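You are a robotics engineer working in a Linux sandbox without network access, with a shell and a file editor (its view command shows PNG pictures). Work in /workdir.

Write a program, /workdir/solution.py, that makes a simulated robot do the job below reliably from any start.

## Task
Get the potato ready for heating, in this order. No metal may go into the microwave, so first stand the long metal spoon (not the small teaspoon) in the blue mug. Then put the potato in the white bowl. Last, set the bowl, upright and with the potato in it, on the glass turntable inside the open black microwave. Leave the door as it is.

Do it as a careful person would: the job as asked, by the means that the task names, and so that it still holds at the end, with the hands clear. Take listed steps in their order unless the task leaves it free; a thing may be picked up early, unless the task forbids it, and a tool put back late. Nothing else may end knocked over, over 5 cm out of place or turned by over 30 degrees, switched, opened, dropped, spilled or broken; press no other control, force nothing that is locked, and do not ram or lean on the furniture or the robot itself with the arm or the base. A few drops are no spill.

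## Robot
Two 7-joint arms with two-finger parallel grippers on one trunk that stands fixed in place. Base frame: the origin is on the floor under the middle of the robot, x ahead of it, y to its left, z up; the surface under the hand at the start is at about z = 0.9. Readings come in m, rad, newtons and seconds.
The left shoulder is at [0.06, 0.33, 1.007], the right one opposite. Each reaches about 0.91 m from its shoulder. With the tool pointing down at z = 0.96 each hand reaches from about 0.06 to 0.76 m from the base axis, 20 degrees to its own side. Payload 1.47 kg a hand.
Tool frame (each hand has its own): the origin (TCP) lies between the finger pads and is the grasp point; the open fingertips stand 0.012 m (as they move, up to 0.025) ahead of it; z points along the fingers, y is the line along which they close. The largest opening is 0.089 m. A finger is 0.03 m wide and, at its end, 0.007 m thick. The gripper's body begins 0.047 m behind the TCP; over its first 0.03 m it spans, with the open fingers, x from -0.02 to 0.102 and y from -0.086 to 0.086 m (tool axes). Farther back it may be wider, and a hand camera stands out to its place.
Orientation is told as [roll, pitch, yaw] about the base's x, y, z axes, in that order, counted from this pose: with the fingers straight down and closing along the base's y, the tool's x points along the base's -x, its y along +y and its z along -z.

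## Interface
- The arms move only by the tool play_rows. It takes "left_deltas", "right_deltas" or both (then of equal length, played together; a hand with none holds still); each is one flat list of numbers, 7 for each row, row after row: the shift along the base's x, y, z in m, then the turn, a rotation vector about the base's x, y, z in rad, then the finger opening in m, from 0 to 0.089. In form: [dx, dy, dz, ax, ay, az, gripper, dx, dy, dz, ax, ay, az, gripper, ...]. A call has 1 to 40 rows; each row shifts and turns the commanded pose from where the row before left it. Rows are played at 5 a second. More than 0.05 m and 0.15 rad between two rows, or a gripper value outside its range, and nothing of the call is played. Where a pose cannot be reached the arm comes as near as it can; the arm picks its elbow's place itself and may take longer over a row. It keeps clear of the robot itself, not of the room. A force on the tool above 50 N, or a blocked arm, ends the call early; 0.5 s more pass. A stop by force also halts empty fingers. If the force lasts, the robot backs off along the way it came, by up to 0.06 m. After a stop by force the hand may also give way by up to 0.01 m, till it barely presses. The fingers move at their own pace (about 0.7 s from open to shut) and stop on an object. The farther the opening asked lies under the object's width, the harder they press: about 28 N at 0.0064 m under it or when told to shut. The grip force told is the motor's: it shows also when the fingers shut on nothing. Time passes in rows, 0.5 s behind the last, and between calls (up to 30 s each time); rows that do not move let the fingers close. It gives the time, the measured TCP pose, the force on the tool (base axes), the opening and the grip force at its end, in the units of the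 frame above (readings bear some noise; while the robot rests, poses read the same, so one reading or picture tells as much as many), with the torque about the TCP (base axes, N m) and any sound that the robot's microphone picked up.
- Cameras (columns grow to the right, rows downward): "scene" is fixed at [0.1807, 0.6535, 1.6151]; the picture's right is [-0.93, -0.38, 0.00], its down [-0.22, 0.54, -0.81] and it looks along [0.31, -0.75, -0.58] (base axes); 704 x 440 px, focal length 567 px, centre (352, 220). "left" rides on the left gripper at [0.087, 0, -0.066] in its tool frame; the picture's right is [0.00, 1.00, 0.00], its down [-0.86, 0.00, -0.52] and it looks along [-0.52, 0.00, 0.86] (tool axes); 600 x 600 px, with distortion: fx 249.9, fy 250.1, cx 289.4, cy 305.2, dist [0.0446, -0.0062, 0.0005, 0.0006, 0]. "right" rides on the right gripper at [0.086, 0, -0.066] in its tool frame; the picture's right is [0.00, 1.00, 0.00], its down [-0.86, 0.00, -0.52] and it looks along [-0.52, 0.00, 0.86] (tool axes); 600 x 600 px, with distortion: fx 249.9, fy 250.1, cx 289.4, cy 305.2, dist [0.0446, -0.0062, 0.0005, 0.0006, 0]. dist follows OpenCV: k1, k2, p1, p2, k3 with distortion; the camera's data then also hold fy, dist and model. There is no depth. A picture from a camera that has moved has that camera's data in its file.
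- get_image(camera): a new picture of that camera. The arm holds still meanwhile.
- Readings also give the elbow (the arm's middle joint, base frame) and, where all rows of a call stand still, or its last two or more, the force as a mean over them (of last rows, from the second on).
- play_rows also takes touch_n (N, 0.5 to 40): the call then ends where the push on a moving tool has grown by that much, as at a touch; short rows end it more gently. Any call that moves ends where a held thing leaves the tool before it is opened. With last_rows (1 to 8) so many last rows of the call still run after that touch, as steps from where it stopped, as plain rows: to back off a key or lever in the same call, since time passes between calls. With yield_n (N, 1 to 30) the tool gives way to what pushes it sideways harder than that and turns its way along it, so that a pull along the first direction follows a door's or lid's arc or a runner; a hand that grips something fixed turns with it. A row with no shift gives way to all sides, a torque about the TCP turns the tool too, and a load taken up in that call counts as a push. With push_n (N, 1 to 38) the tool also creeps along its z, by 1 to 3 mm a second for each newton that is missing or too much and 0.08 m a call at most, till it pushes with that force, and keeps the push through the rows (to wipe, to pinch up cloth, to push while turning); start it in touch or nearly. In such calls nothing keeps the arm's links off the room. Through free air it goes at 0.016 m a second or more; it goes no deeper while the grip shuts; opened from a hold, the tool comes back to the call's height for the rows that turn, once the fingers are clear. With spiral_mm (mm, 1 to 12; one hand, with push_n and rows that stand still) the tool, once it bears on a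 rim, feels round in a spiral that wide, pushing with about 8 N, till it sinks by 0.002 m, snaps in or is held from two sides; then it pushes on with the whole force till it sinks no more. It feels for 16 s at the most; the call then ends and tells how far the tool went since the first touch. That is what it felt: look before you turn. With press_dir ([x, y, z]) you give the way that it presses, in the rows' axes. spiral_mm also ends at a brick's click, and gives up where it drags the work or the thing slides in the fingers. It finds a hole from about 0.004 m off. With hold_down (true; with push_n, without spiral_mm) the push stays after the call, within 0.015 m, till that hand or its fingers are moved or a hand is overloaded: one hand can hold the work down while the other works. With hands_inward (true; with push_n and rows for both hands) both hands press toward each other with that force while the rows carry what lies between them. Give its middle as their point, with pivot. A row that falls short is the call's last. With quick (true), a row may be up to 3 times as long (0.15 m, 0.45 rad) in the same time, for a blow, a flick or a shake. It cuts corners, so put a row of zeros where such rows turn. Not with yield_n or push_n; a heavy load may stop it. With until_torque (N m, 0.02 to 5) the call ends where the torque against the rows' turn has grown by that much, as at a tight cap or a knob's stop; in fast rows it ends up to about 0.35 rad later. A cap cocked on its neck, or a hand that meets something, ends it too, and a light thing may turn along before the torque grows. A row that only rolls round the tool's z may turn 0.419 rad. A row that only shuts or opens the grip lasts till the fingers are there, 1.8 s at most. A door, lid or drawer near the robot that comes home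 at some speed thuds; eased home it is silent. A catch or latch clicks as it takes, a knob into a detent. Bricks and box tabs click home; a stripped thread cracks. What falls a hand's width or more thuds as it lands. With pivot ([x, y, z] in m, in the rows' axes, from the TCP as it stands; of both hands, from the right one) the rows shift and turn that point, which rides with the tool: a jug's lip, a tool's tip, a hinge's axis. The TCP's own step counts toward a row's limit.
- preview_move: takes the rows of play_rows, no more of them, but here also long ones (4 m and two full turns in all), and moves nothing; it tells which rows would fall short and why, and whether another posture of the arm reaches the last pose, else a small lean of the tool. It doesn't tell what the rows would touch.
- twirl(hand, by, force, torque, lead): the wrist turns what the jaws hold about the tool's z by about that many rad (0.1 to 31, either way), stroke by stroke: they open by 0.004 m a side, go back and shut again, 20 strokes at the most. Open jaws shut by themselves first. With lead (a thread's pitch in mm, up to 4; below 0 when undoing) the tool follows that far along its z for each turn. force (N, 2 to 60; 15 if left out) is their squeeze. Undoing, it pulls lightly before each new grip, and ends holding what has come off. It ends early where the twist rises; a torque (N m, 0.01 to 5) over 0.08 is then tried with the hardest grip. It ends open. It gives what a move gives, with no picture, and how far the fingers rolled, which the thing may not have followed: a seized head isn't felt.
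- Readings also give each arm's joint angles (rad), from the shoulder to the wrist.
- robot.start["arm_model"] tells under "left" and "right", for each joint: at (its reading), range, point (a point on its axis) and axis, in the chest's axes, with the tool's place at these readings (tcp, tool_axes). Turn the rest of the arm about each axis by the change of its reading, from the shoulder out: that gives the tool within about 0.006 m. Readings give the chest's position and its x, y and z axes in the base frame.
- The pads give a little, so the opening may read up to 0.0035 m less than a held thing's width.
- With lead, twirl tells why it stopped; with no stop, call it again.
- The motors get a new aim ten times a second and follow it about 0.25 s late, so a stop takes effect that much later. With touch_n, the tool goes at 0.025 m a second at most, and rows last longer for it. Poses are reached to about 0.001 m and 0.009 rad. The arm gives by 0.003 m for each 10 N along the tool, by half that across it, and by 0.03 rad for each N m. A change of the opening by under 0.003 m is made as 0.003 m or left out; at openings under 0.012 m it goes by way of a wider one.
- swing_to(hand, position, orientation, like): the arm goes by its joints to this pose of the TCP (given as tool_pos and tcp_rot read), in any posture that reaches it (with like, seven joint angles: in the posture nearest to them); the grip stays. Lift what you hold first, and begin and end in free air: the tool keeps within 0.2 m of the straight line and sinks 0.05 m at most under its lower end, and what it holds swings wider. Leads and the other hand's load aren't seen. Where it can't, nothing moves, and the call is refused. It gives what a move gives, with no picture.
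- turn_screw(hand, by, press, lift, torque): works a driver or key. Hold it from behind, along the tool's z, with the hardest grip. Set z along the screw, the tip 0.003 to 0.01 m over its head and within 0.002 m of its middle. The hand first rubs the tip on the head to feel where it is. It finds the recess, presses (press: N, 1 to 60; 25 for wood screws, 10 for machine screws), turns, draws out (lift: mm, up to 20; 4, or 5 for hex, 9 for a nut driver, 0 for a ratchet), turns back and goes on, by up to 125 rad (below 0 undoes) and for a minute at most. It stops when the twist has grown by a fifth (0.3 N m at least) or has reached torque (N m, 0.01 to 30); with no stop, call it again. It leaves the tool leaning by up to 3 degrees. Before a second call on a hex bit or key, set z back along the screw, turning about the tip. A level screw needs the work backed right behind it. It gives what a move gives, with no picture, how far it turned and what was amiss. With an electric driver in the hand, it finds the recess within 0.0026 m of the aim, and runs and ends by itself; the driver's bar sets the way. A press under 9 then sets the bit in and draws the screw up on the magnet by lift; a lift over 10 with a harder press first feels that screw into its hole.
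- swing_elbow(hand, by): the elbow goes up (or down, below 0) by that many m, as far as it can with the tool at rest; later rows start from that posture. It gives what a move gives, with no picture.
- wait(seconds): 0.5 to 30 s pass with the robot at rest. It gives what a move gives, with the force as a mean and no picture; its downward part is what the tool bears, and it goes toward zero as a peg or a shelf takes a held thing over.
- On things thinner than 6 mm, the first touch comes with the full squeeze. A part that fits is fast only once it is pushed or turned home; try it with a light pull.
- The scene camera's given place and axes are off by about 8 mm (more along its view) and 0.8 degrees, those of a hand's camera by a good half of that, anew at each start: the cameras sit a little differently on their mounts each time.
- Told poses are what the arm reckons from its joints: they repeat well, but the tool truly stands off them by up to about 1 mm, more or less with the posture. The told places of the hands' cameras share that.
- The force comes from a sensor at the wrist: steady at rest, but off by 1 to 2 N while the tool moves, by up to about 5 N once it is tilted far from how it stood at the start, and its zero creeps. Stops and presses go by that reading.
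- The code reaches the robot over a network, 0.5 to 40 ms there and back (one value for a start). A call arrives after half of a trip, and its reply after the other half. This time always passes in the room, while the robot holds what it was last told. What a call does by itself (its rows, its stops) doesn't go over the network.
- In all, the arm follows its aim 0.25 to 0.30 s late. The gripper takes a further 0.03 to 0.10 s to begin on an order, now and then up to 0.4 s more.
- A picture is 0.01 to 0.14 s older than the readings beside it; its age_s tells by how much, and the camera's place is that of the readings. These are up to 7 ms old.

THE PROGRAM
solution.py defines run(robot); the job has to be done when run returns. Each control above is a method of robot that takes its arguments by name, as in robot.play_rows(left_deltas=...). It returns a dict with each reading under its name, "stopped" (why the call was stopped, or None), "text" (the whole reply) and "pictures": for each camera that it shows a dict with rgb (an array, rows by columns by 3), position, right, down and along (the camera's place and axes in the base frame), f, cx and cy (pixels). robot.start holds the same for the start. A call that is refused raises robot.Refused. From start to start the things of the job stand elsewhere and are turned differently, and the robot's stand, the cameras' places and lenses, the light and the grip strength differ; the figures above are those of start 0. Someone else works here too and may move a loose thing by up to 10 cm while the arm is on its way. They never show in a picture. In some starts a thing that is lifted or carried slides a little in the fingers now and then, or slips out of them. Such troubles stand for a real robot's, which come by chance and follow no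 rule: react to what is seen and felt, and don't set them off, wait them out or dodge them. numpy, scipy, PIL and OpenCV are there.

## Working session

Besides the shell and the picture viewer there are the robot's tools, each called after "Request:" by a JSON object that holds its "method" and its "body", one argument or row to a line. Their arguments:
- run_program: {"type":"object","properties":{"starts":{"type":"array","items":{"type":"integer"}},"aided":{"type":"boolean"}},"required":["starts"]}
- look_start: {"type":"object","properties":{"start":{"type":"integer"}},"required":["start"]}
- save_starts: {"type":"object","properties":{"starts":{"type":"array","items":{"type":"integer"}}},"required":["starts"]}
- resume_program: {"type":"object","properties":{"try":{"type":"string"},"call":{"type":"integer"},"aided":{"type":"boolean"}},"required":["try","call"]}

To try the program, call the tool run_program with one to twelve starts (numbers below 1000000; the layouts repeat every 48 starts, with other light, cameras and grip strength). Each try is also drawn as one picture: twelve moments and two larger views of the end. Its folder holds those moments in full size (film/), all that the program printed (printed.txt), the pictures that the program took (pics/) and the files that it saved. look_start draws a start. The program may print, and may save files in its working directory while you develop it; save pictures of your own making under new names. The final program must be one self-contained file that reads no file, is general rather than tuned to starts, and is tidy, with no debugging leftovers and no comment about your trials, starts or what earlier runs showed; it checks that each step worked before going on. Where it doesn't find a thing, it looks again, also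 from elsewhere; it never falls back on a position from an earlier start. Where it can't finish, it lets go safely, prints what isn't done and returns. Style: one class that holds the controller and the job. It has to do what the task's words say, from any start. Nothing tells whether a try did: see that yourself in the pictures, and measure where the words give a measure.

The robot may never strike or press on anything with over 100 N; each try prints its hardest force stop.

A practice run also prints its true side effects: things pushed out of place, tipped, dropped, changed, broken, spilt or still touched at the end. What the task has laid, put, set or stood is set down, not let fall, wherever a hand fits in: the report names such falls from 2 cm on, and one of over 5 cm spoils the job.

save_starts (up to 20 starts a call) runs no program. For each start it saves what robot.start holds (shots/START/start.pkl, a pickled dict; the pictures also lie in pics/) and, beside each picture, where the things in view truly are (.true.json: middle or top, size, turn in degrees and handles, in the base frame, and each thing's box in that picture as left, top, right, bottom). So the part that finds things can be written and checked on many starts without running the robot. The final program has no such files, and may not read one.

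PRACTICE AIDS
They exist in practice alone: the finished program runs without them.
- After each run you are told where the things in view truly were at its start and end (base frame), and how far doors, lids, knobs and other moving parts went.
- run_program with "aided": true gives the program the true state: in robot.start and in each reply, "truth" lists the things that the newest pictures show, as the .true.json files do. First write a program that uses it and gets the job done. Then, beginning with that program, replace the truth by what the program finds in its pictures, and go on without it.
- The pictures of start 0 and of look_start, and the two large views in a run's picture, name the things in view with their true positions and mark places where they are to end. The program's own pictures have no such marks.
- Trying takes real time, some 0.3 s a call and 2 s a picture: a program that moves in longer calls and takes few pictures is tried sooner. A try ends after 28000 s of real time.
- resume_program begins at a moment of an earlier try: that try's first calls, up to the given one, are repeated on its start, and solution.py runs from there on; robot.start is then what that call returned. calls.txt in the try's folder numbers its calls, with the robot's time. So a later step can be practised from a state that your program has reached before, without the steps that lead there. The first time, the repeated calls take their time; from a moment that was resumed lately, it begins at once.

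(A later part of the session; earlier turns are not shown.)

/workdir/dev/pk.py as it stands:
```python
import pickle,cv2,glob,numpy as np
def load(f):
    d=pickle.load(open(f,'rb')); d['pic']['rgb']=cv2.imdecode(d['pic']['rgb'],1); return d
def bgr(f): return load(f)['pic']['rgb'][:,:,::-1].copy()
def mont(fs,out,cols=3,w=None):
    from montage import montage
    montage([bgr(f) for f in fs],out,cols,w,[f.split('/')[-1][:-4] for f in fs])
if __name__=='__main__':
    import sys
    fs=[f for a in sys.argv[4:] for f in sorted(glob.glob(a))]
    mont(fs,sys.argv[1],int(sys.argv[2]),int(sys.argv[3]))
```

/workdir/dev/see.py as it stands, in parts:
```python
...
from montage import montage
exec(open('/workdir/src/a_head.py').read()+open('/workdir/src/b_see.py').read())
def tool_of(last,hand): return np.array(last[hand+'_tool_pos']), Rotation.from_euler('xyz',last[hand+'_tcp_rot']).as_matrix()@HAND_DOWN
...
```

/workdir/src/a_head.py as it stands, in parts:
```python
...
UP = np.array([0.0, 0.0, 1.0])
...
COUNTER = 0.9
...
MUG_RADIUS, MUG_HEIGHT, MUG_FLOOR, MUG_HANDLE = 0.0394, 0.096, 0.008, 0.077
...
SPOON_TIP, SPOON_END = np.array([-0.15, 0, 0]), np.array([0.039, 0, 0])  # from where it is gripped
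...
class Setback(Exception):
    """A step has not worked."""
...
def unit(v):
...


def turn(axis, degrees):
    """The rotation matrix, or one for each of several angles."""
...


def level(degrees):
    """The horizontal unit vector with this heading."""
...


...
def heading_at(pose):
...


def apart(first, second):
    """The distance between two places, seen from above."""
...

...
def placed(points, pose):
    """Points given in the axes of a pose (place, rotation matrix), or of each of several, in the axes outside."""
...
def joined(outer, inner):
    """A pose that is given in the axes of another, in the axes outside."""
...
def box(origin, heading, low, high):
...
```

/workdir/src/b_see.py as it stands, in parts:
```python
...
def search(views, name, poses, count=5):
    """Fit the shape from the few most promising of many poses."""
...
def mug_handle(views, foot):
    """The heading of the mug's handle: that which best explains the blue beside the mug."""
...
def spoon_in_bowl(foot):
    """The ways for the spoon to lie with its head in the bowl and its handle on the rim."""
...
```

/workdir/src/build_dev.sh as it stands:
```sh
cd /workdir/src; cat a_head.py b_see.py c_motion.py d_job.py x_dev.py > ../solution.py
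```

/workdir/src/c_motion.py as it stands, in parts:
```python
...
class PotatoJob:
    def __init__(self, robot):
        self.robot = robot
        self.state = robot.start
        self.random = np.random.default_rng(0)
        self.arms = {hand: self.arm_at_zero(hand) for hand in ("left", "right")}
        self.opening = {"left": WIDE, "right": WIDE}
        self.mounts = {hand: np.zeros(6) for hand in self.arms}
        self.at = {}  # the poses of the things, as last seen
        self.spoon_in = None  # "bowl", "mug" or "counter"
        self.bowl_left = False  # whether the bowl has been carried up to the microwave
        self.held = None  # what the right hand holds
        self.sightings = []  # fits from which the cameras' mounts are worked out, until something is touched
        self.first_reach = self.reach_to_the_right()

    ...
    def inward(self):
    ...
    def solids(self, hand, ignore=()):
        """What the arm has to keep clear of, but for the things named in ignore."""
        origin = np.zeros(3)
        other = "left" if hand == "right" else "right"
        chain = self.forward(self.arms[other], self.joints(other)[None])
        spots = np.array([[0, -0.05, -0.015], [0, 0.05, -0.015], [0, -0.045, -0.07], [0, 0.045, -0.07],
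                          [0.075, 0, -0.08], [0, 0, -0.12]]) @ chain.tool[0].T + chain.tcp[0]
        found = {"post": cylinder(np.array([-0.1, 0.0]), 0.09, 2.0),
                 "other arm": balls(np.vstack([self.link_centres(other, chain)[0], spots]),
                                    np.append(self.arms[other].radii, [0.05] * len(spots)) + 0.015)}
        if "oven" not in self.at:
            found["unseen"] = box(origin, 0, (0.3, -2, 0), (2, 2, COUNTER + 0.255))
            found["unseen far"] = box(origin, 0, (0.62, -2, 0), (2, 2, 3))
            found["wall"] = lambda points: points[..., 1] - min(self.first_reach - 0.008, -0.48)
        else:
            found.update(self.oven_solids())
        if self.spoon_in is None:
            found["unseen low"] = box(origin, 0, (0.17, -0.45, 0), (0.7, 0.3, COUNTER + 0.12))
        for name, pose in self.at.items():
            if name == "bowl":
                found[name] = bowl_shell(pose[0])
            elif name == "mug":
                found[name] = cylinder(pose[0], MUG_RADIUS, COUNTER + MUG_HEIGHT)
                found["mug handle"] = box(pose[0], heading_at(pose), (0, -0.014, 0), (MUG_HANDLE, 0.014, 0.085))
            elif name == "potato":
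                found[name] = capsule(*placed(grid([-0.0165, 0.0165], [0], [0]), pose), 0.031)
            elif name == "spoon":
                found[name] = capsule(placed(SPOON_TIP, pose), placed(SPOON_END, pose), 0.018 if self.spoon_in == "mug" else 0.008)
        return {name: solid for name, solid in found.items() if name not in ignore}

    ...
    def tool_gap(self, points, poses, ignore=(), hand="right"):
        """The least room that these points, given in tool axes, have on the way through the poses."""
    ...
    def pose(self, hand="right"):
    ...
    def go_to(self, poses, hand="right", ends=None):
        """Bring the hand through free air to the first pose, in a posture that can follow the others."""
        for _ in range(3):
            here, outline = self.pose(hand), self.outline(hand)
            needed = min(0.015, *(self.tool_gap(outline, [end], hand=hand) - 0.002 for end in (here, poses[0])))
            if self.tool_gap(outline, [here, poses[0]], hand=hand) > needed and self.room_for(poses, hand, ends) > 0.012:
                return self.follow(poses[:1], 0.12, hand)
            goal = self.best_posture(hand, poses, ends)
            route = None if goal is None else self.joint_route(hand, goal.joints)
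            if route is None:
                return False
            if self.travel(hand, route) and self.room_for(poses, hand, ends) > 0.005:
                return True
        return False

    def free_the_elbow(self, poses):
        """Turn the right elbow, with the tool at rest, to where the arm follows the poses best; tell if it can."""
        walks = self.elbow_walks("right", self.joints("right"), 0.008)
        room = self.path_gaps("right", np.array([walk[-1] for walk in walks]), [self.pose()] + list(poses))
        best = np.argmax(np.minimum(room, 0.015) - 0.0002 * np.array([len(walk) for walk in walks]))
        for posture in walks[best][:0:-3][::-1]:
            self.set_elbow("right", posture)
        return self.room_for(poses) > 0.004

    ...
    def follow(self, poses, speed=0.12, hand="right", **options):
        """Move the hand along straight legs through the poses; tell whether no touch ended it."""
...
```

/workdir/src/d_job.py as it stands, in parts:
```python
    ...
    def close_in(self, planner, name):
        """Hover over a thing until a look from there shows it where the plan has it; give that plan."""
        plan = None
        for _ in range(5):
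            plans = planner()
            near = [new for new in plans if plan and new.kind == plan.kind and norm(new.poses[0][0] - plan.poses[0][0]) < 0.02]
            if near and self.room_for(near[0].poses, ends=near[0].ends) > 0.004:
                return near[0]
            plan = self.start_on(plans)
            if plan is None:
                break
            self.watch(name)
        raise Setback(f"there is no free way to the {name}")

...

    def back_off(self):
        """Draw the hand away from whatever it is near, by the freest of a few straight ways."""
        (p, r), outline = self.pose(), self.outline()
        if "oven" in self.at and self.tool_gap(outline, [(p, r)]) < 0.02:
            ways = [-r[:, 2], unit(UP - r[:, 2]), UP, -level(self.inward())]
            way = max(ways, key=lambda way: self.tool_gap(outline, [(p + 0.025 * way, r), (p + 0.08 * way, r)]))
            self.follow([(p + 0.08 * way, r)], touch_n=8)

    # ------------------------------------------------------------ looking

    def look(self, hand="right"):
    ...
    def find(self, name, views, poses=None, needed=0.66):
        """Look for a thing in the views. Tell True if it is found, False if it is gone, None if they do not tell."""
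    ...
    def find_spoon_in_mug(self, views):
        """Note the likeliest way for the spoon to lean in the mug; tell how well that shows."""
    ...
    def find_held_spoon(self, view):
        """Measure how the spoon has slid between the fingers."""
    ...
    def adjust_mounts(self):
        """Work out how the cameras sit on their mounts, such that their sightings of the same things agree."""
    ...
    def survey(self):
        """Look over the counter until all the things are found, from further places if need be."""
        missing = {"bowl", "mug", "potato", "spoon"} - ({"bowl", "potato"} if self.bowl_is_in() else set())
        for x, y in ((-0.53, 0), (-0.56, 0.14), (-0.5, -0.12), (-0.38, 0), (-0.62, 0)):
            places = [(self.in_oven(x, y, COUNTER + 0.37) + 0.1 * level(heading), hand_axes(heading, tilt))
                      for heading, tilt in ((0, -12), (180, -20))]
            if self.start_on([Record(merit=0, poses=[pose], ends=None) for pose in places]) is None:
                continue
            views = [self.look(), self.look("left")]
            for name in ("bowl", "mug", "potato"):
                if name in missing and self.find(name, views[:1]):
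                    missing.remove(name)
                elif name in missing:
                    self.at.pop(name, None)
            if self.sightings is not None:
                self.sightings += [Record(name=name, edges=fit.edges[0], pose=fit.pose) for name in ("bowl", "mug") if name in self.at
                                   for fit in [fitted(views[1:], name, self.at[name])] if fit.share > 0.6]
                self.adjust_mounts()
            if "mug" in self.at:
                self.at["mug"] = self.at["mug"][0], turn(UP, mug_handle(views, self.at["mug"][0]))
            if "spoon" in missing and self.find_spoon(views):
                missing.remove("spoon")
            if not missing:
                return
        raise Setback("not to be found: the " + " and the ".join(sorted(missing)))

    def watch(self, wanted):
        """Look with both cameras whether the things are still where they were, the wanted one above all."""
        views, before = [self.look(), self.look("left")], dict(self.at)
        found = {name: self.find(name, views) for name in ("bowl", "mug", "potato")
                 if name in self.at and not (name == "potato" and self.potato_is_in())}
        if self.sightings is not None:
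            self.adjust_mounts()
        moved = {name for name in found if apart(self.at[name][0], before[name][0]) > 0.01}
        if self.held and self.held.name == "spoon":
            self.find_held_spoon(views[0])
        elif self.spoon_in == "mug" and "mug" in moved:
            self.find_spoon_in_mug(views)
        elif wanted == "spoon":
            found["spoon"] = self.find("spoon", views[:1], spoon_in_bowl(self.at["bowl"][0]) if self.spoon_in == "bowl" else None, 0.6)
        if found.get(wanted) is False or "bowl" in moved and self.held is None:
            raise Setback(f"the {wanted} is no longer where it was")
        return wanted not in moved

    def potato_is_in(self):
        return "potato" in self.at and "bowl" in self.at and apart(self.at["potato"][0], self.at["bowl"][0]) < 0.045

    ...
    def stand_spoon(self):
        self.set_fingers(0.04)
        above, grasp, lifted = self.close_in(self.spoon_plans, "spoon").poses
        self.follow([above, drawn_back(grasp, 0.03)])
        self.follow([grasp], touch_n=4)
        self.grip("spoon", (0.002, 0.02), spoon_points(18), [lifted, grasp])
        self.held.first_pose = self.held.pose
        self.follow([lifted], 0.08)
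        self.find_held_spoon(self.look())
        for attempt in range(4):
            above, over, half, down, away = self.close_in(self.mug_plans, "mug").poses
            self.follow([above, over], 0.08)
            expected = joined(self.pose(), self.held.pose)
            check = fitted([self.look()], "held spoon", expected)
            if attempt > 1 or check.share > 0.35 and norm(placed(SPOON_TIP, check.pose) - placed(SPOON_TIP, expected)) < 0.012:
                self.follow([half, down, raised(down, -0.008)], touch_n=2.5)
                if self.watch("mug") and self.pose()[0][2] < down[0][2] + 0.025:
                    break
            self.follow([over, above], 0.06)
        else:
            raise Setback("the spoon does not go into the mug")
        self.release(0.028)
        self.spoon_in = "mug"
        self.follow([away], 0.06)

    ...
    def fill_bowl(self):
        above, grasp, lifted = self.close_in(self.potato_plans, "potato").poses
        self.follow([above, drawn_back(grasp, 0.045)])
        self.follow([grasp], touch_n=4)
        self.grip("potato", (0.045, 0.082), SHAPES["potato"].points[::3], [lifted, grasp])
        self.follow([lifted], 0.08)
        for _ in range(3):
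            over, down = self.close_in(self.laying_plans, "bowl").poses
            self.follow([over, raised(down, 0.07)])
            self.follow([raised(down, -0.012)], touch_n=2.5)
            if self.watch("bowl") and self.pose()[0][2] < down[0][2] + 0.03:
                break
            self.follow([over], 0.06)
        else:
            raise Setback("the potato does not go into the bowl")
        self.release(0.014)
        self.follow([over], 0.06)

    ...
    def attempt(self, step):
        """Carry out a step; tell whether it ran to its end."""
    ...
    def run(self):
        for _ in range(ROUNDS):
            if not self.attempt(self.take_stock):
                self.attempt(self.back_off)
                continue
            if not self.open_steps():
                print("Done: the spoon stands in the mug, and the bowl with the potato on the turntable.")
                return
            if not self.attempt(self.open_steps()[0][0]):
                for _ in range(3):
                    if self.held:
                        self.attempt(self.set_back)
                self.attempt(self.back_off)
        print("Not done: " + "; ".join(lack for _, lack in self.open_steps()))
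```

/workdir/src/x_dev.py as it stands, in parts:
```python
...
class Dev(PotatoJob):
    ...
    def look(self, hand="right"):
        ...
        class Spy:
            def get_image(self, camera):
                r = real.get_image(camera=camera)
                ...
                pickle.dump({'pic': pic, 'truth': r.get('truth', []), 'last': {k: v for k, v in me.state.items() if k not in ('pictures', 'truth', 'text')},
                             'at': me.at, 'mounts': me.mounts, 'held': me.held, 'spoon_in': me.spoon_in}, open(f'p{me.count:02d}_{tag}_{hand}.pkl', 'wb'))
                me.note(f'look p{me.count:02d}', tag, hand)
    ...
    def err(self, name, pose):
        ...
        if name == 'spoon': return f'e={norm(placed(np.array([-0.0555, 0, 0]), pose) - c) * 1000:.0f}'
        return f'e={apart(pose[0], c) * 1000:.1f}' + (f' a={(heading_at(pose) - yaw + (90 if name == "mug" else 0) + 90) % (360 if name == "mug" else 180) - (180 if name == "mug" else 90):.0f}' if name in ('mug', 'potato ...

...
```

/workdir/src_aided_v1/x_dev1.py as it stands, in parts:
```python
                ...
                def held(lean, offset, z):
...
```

```bash
cd /workdir && for s in 5 8 13; do echo == $s; grep -v TRUTH runs/018_start$s/log.txt | sed -n 2,24p | grep -v look | cut -c1-150; done; cd dev; python3 pk.py /tmp/a.png 4 400 ../runs/018_start13/p0[14567]*.pkl ../runs/018_start5/p0[467]*.pkl
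```

```text
== 5
  14.1   find oven True 0.95/1.00 other 0.00/0.00 e=3.1
  14.1   find bowl True 0.91/1.00 other 0.20/1.00 e=2.6
  17.0   find oven True 0.95/1.00 other 0.00/0.00 e=3.5
  17.0   mounts [0.0, 0.0, 0.0, 0.0, 0.0, 0.0] [-1.3, 0.4, 0.2, 0.1, -0.1, -0.1] oven e=1.5 bowl e=1.6
  20.3   find oven True 0.95/1.00 other 0.00/0.00 e=1.5
  20.3   mounts [0.0, 0.0, 0.0, 0.0, 0.0, 0.0] [-1.2, 1.1, 0.2, 0.1, -0.2, -0.1] oven e=1.6 bowl e=2.1
  29.5   find bowl True 0.93/1.00 other 0.13/1.00 e=1.7
  29.5   find mug True 0.85/1.00 other 0.23/1.00 e=0.1 a=-3
  29.5   find potato True 0.93/1.00 other 0.36/1.00 e=1.9 a=-0
  29.5   mounts [-0.2, -10.2, -10.4, -0.0, -0.3, 2.4] [-0.6, 0.5, -1.3, 0.1, -0.2, -0.2] oven e=1.2 bowl e=0.2 mug e=15.8 a=-3
  29.5   find spoon True 0.69/1.00 other 0.47/1.00 e=3
  29.5 STEP stand_spoon
  36.5 plan 6 ((12, 0), 0.0096) cpu 0.5
  36.5   find bowl None 0.65/0.88 other 0.15/1.09 e=0.2
  36.5   find mug False 0.29/1.78 other 0.51/1.73 e=15.8 a=-171
  36.5   find potato True 0.79/1.00 other 0.00/0.00 e=16.2 a=-1
== 8
  21.4   find oven True 0.93/0.94 other 0.00/0.00 e=12.8
  21.4   find bowl False 0.00/0.00 other 0.64/1.00 
  24.2   find oven True 0.95/0.97 other 0.00/0.00 e=10.1
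  24.2   mounts [0.0, 0.0, 0.0, 0.0, 0.0, 0.0] [-3.5, -2.6, 11.0, -0.1, -0.0, -0.2] oven e=1.5
  27.3   find oven True 0.93/1.00 other 0.00/0.00 e=0.8
  27.3   mounts [0.0, 0.0, 0.0, 0.0, 0.0, 0.0] [-0.8, -2.5, 12.8, -0.3, -0.3, -0.1] oven e=0.7
  39.9   find bowl True 0.93/1.00 other 0.20/1.00 e=1.9
  39.9   find mug True 0.73/1.00 other 0.19/1.00 e=1.2 a=0
  39.9   find potato True 0.91/1.00 other 0.42/1.00 e=3.0 a=-3
  39.9   mounts [-8.1, -17.2, -12.6, -1.5, 0.1, 0.3] [0.7, -1.7, 13.9, -0.2, -0.5, 0.3] oven e=2.2 bowl e=3.6 mug e=13.3 a=0
  39.9   find spoon True 0.75/1.00 other 0.00/0.00 e=4
  39.9 STEP stand_spoon
  47.0 plan 8 ((0, 0), 0.012) cpu 0.6
  47.0   find bowl None 0.62/0.94 other 0.02/1.25 e=3.6
  47.0   find mug None 0.00/0.00 other 0.49/2.00 e=13.3 a=0
  47.0   find potato True 0.84/1.00 other 0.57/1.00 e=8.3 a=4
== 13
  22.1   find oven True 0.93/0.98 other 0.00/0.00 e=12.2
  22.1   find bowl True 0.93/1.00 other 0.13/1.00 e=7.8
  25.0   find oven True 0.93/1.00 other 0.00/0.00 e=9.5
  25.0   mounts [0.0, 0.0, 0.0, 0.0, 0.0, 0.0] [3.7, -0.6, -0.1, -0.0, 0.3, 0.2] oven e=2.2 bowl e=2.1
  28.3   find oven True 0.94/0.92 other 0.00/0.00 e=2.2
  28.3   mounts [0.0, 0.0, 0.0, 0.0, 0.0, 0.0] [4.6, -1.0, 0.3, -0.1, 0.2, 0.2] oven e=1.5 bowl e=1.3
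  38.4   find bowl True 0.93/1.00 other 0.13/0.91 e=3.6
  38.4   find mug True 0.82/1.00 other 0.18/1.00 e=3.7 a=3
  38.4   find potato True 0.91/1.00 other 0.00/0.00 e=4.0 a=-4
  38.4   mounts [-40.2, -37.3, -31.7, 0.6, -0.4, -0.1] [6.9, -0.9, -0.4, -0.1, -0.1, 0.0] oven e=2.2 bowl e=2.3 mug e=72.0 a=3
  38.4   find spoon True 0.76/1.00 other 0.45/1.00 e=4
  38.4 STEP stand_spoon
  45.2 plan 6 ((12, 0), 0.0096) cpu 0.4
  45.2   find bowl None 0.53/0.97 other 0.37/1.64 e=2.3
  45.2   find mug None 0.44/2.00 other 0.45/2.00 e=72.0 a=147
  45.2   find potato True 0.92/1.00 other 0.37/1.17 e=77.0 a=-3
```

View /tmp/a.png

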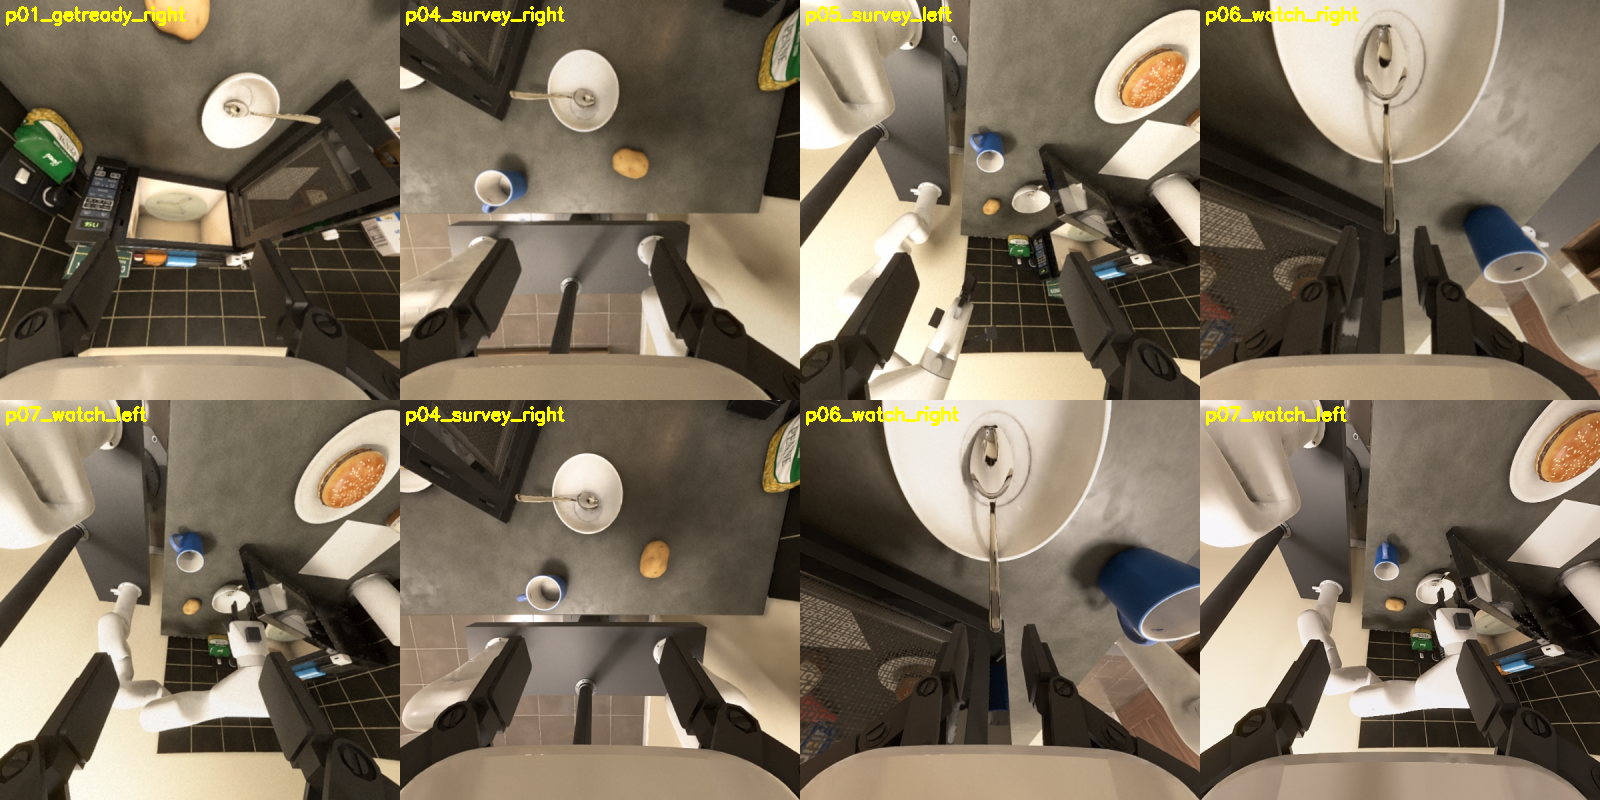

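```bash
cd /workdir && cat > dev/ed.py <<'E'
B='/workdir/src/b_see.py'; D='/workdir/src/d_job.py'; C='/workdir/src/c_motion.py'; A='/workdir/src/a_head.py'; X='/workdir/src/x_dev.py'
def sub(f,a,b,n=1):
    s=open(f).read(); assert s.count(a)>=1,(f,a); open(f,'w').write(s.replace(a,b,n))
def cut(f,a,b,new):
    s=open(f).read(); i=s.index(a); j=s.index(b,i+1) if b else len(s); open(f,'w').write(s[:i]+new+s[j:])
E
cd dev && python3 - <<'E'
from ed import *
sub(D,'''        elif name == "mug":
            self.at[name] = best.pose[0], turn(UP, mug_handle(views, best.pose[0])) if moved else stay.pose[1]
''','''        elif name == "mug" and moved:
            self.handle = mug_handle(views, best.pose[0])
''')
sub(D,'''self.at["mug"] = self.at["mug"][0], turn(UP, mug_handle(views, self.at["mug"][0]))''','''self.handle = mug_handle(views, self.at["mug"][0])''')
sub(C,'box(pose[0], heading_at(pose), (0, -0.014','box(pose[0], self.handle, (0, -0.014')
sub(C,'''        self.spoon_in = None''','''        self.handle = 0  # the heading of the mug's handle
        self.spoon_in = None''')
sub(X,'''(f' a={(heading_at(pose) - yaw + (90 if name == "mug" else 0) + 90) % (360 if name == "mug" else 180) - (180 if name == "mug" else 90):.0f}' if name in ('mug', 'potato') else '')''',
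 '''(f' a={(self.handle - yaw + 180) % 360 - 180:.0f}' if name == 'mug' else f' a={(heading_at(pose) - yaw + 90) % 180 - 90:.0f}' if name == 'potato' else '')''')
sub(X,"'held': me.held,","'held': me.held, 'handle': me.handle,")
cut(D,'    def watch(self','    def potato_is_in','''    def watch(self, wanted):
        """Look with both cameras where the things are; tell how far the wanted one has moved, infinity if it is gone."""
        views, before = [self.look(), self.look("left")], dict(self.at)
        found = {name: self.find(name, views) for name in ("bowl", "mug", "potato")
                 if name in self.at and not (name == "potato" and self.potato_is_in())}
        if self.sightings is not None:
            self.adjust_mounts()
        moved = {name for name in found if apart(self.at[name][0], before[name][0]) > 0.01}
        if self.held and self.held.name == "spoon":
            self.find_held_spoon(views[0])
        elif self.spoon_in == "mug" and "mug" in moved:
            self.find_spoon_in_mug(views)
        elif wanted == "spoon":
            found["spoon"] = self.find("spoon", views[:1], spoon_in_bowl(self.at["bowl"][0]) if self.spoon_in == "bowl" else None, 0.6)
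        if found.get(wanted) is False or "bowl" in moved and self.held is None:
            return np.inf
        return apart(self.at[wanted][0], before[wanted][0])

''')
sub(D,'''            self.watch(name)
        raise''','''            if self.watch(name) == np.inf:
                raise Setback(f"the {name} is no longer where it was")
        raise''')
sub(D,'if self.watch("mug") and','if self.watch("mug") < 0.012 and')
sub(D,'if self.watch("bowl") and','if self.watch("bowl") < 0.015 and')
cut(D,'    def back_off(self)','    # ------------------------------------------------------------ looking','')
sub(C,'''        for _ in range(3):
            here, outline = self.pose(hand), self.outline(hand)
''','''        if hand == "right":
            self.back_off()
        for _ in range(3):
            here, outline = self.pose(hand), self.outline(hand)
''')
sub(C,'''    def free_the_elbow''','''    def back_off(self):
        """If the right hand is close to something, draw it away by the freest of a few straight ways; a load only rises."""
        (p, r), outline = self.pose(), self.outline()
        if "oven" in self.at and self.tool_gap(outline, [(p, r)]) < 0.005:
            ways = [0.11 * UP] if self.held else 0.08 * unit([-r[:, 2], UP - r[:, 2], UP, -level(self.inward())])
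            way = max(ways, key=lambda way: self.tool_gap(outline, [(p + 0.3 * way, r), (p + way, r)]))
            self.follow([(p + way, r)], touch_n=8)

    def free_the_elbow''')
sub(D,'''                self.attempt(self.back_off)
                continue''','''                continue''')
sub(D,'''                self.attempt(self.back_off)
        print("Not''','''        self.attempt(self.back_off)
        print("Not''')
E
cd ..; sh src/build_dev.sh; grep -h -E "in oven|find in mug" runs/018*/log.txt | awk '{$1="";print}' | tr '\n' ';' | cut -c1-2500; echo; grep -h "find held" runs/018_start{2,7,10,11,14}/log.txt | awk '{$1="";print}' | tr '\n' ';'; echo;  grep -B12 -m1 'release spoon' runs/018_start7/log.txt
```

```text
 find in mug 0.69 e=5; find in mug 0.69 e=7; in oven True True e=5.0; find in mug 0.69 e=9; in oven True True e=6.5; find in mug 0.70 e=6; find in mug 0.69 e=4; find in mug 0.69 e=4; in oven True True e=3.0; find in mug 0.69 e=5; in oven True True e=5.0; find in mug 0.69 e=9; find in mug 0.68 e=4; find in mug 0.65 e=5; in oven True True e=1.3; find in mug 0.69 e=4; in oven True True e=4.3; find in mug 0.70 e=4; find in mug 0.72 e=9; find in mug 0.71 e=9; in oven True True e=3.7; find in mug 0.72 e=9; in oven True True e=4.0; find in mug 0.73 e=6; find in mug 0.67 e=3; find in mug 0.68 e=6; in oven True True e=4.4; find in mug 0.67 e=6; in oven True True e=7.5; find in mug 0.70 e=4; find in mug 0.70 e=4; find in mug 0.69 e=3; in oven True True e=4.5; find in mug 0.69 e=13; in oven True True e=6.6; find in mug 0.68 e=3; find in mug 0.70 e=4; find in mug 0.66 e=4; find in mug 0.70 e=4; find in mug 0.68 e=4; find in mug 0.71 e=4; find in mug 0.68 e=5; find in mug 0.70 e=5; find in mug 0.68 e=4; find in mug 0.71 e=4; find in mug 0.70 e=4; find in mug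 0.69 e=4; find in mug 0.70 e=4;

 find held 0.72 tip moved [-0. 1. 3.] e=0; find held 0.73 tip moved [-4. 0. 11.] e=1; find held 0.00 tip moved [0. 0. 0.] e=2; find held 0.81 tip moved [1. 0. 2.] e=2; find held 0.67 tip moved [ 0. -1. 0.] e=1; find held 0.00 tip moved [0. 0. 0.] e=6; find held 0.78 tip moved [ 0. -0. 1.] e=1; find held 0.57 tip moved [1. 0. 3.] e=5; find held 0.66 tip moved [ 8. 1. -62.] e=24; find held 0.82 tip moved [-0. 0. 3.] e=3; find held 0.46 tip moved [-2. 0. 3.] e=3; find held 0.00 tip moved [0. 0. 0.] e=3; find held 0.79 tip moved [-10. -1. 30.] e=4; find held 0.63 tip moved [-2. 0. 2.] e=3; find held 0.66 tip moved [ 0. -0. -0.] e=2; find held 0.00 tip moved [0. 0. 0.] e=5;
  57.4   find potato True 0.90/1.00 other 0.56/1.00 e=3.2 a=0
  57.4   find held 0.67 tip moved [ 0. -1.  0.] e=1
  62.3 look p11 standspoon right
  62.3    TRUTH spoon [0.311 0.065 1.106] -76.0 84
  68.7 STOP stopped in row 7 (right hand): the force on the tool changed [] p=[0.3004, 0.1064, 1.0451] F=[-0.2, 0.2, 0.1] o=0.012
  68.7 look p12 watch right
  68.7    TRUTH spoon [0.308 0.077 0.991] -75.0 60
  68.7 look p13 watch left
  68.7   find bowl True 0.90/0.55 other 0.00/0.00 e=1.2
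  68.7   find mug True 0.72/1.00 other 0.26/0.75 e=1.2 a=2
  68.7   find potato None 0.00/0.00 other 0.00/0.00 e=3.2 a=0
  68.7   find held 0.00 tip moved [0. 0. 0.] e=6
  68.7 release spoon p=[0.3004, 0.1064, 1.0451] F=[-0.2, 0.2, 0.1] o=0.012
```

```bash
cd /workdir/dev && python3 - <<'E'
from ed import *
sub(D,'''        if self.held and self.held.name == "spoon":
            self.find_held_spoon(views[0])
''','''        if self.held and self.held.name == "spoon":
            if placed(SPOON_TIP, joined(self.pose(), self.held.pose))[2] > COUNTER + MUG_HEIGHT:
                self.find_held_spoon(views[0])
''')
E
cd ..; sh src/build_dev.sh
cat > dev/sum.py <<'E'
import sys,re,glob,numpy as np
for d in sorted([d for a in sys.argv[1:] for d in glob.glob(a)],key=lambda d:(d.split('/')[-1][:3],int(d.split('start')[-1]))):
    L=open(d+'/log.txt').read().split('\n'); out=[]
    def mx(name):
        es=[float(m.group(1)) for l in L for m in [re.search(r'find '+name+r' True.* e=([\d.]+)',l)] if m][(3 if name=='oven' else 1 if name=='bowl' else 0):]
        sh=[float(m.group(1)) for l in L for m in [re.search(r'find '+name+r' True ([\d.]+)',l)] if m]
        ot=[float(m.group(1)) for l in L for m in [re.search(r'find '+name+r' .* other ([\d.]+)',l)] if m]
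        return f"{name[0]}:{max(es,default=0):.0f}mm {min(sh,default=0):.2f}>{max(ot,default=0):.2f}"
    held=[l.split('held')[1].split() for l in L if 'find held' in l]
    steps=''.join({'stand_spoon':'S','fill_bowl':'P','load_oven':'B','centre_bowl':'C','take_stock':'.'}.get(l.split()[-1],'?') if 'STEP' in l else '!' if 'SETBACK' in l else '' for l in L)
    print(d.split('start')[-1],steps,*[mx(n) for n in('bowl','mug','potato','spoon')],'held',[h[0]+h[-1][1:] for h in held if h[-1].startswith('e=')],L[-2].split()[0]+'s')
    for l in L:
        if 'SETBACK' in l or 'Error' in l: print('     ',l[:120])
E
python3 dev/sum.py 'runs/018_start1[014]'
```

```text
10 .S.P.B.C. b:3mm 0.86>0.27 m:2mm 0.81>0.33 p:10mm 0.80>0.51 s:2mm 0.67>0.17 held ['0.78=1', '0.57=5', '0.66=24'] 197.9s
11 .S.P.B.C. b:2mm 0.69>0.50 m:2mm 0.75>0.28 p:4mm 0.84>0.66 s:2mm 0.74>0.19 held ['0.82=3', '0.46=3', '0.00=3'] 196.4s
14 .S.P.B.C. b:2mm 0.73>0.31 m:1mm 0.68>0.49 p:3mm 0.86>0.63 s:3mm 0.71>0.49 held ['0.79=4', '0.63=3', '0.66=2', '0.00=5'] 196.2s
```

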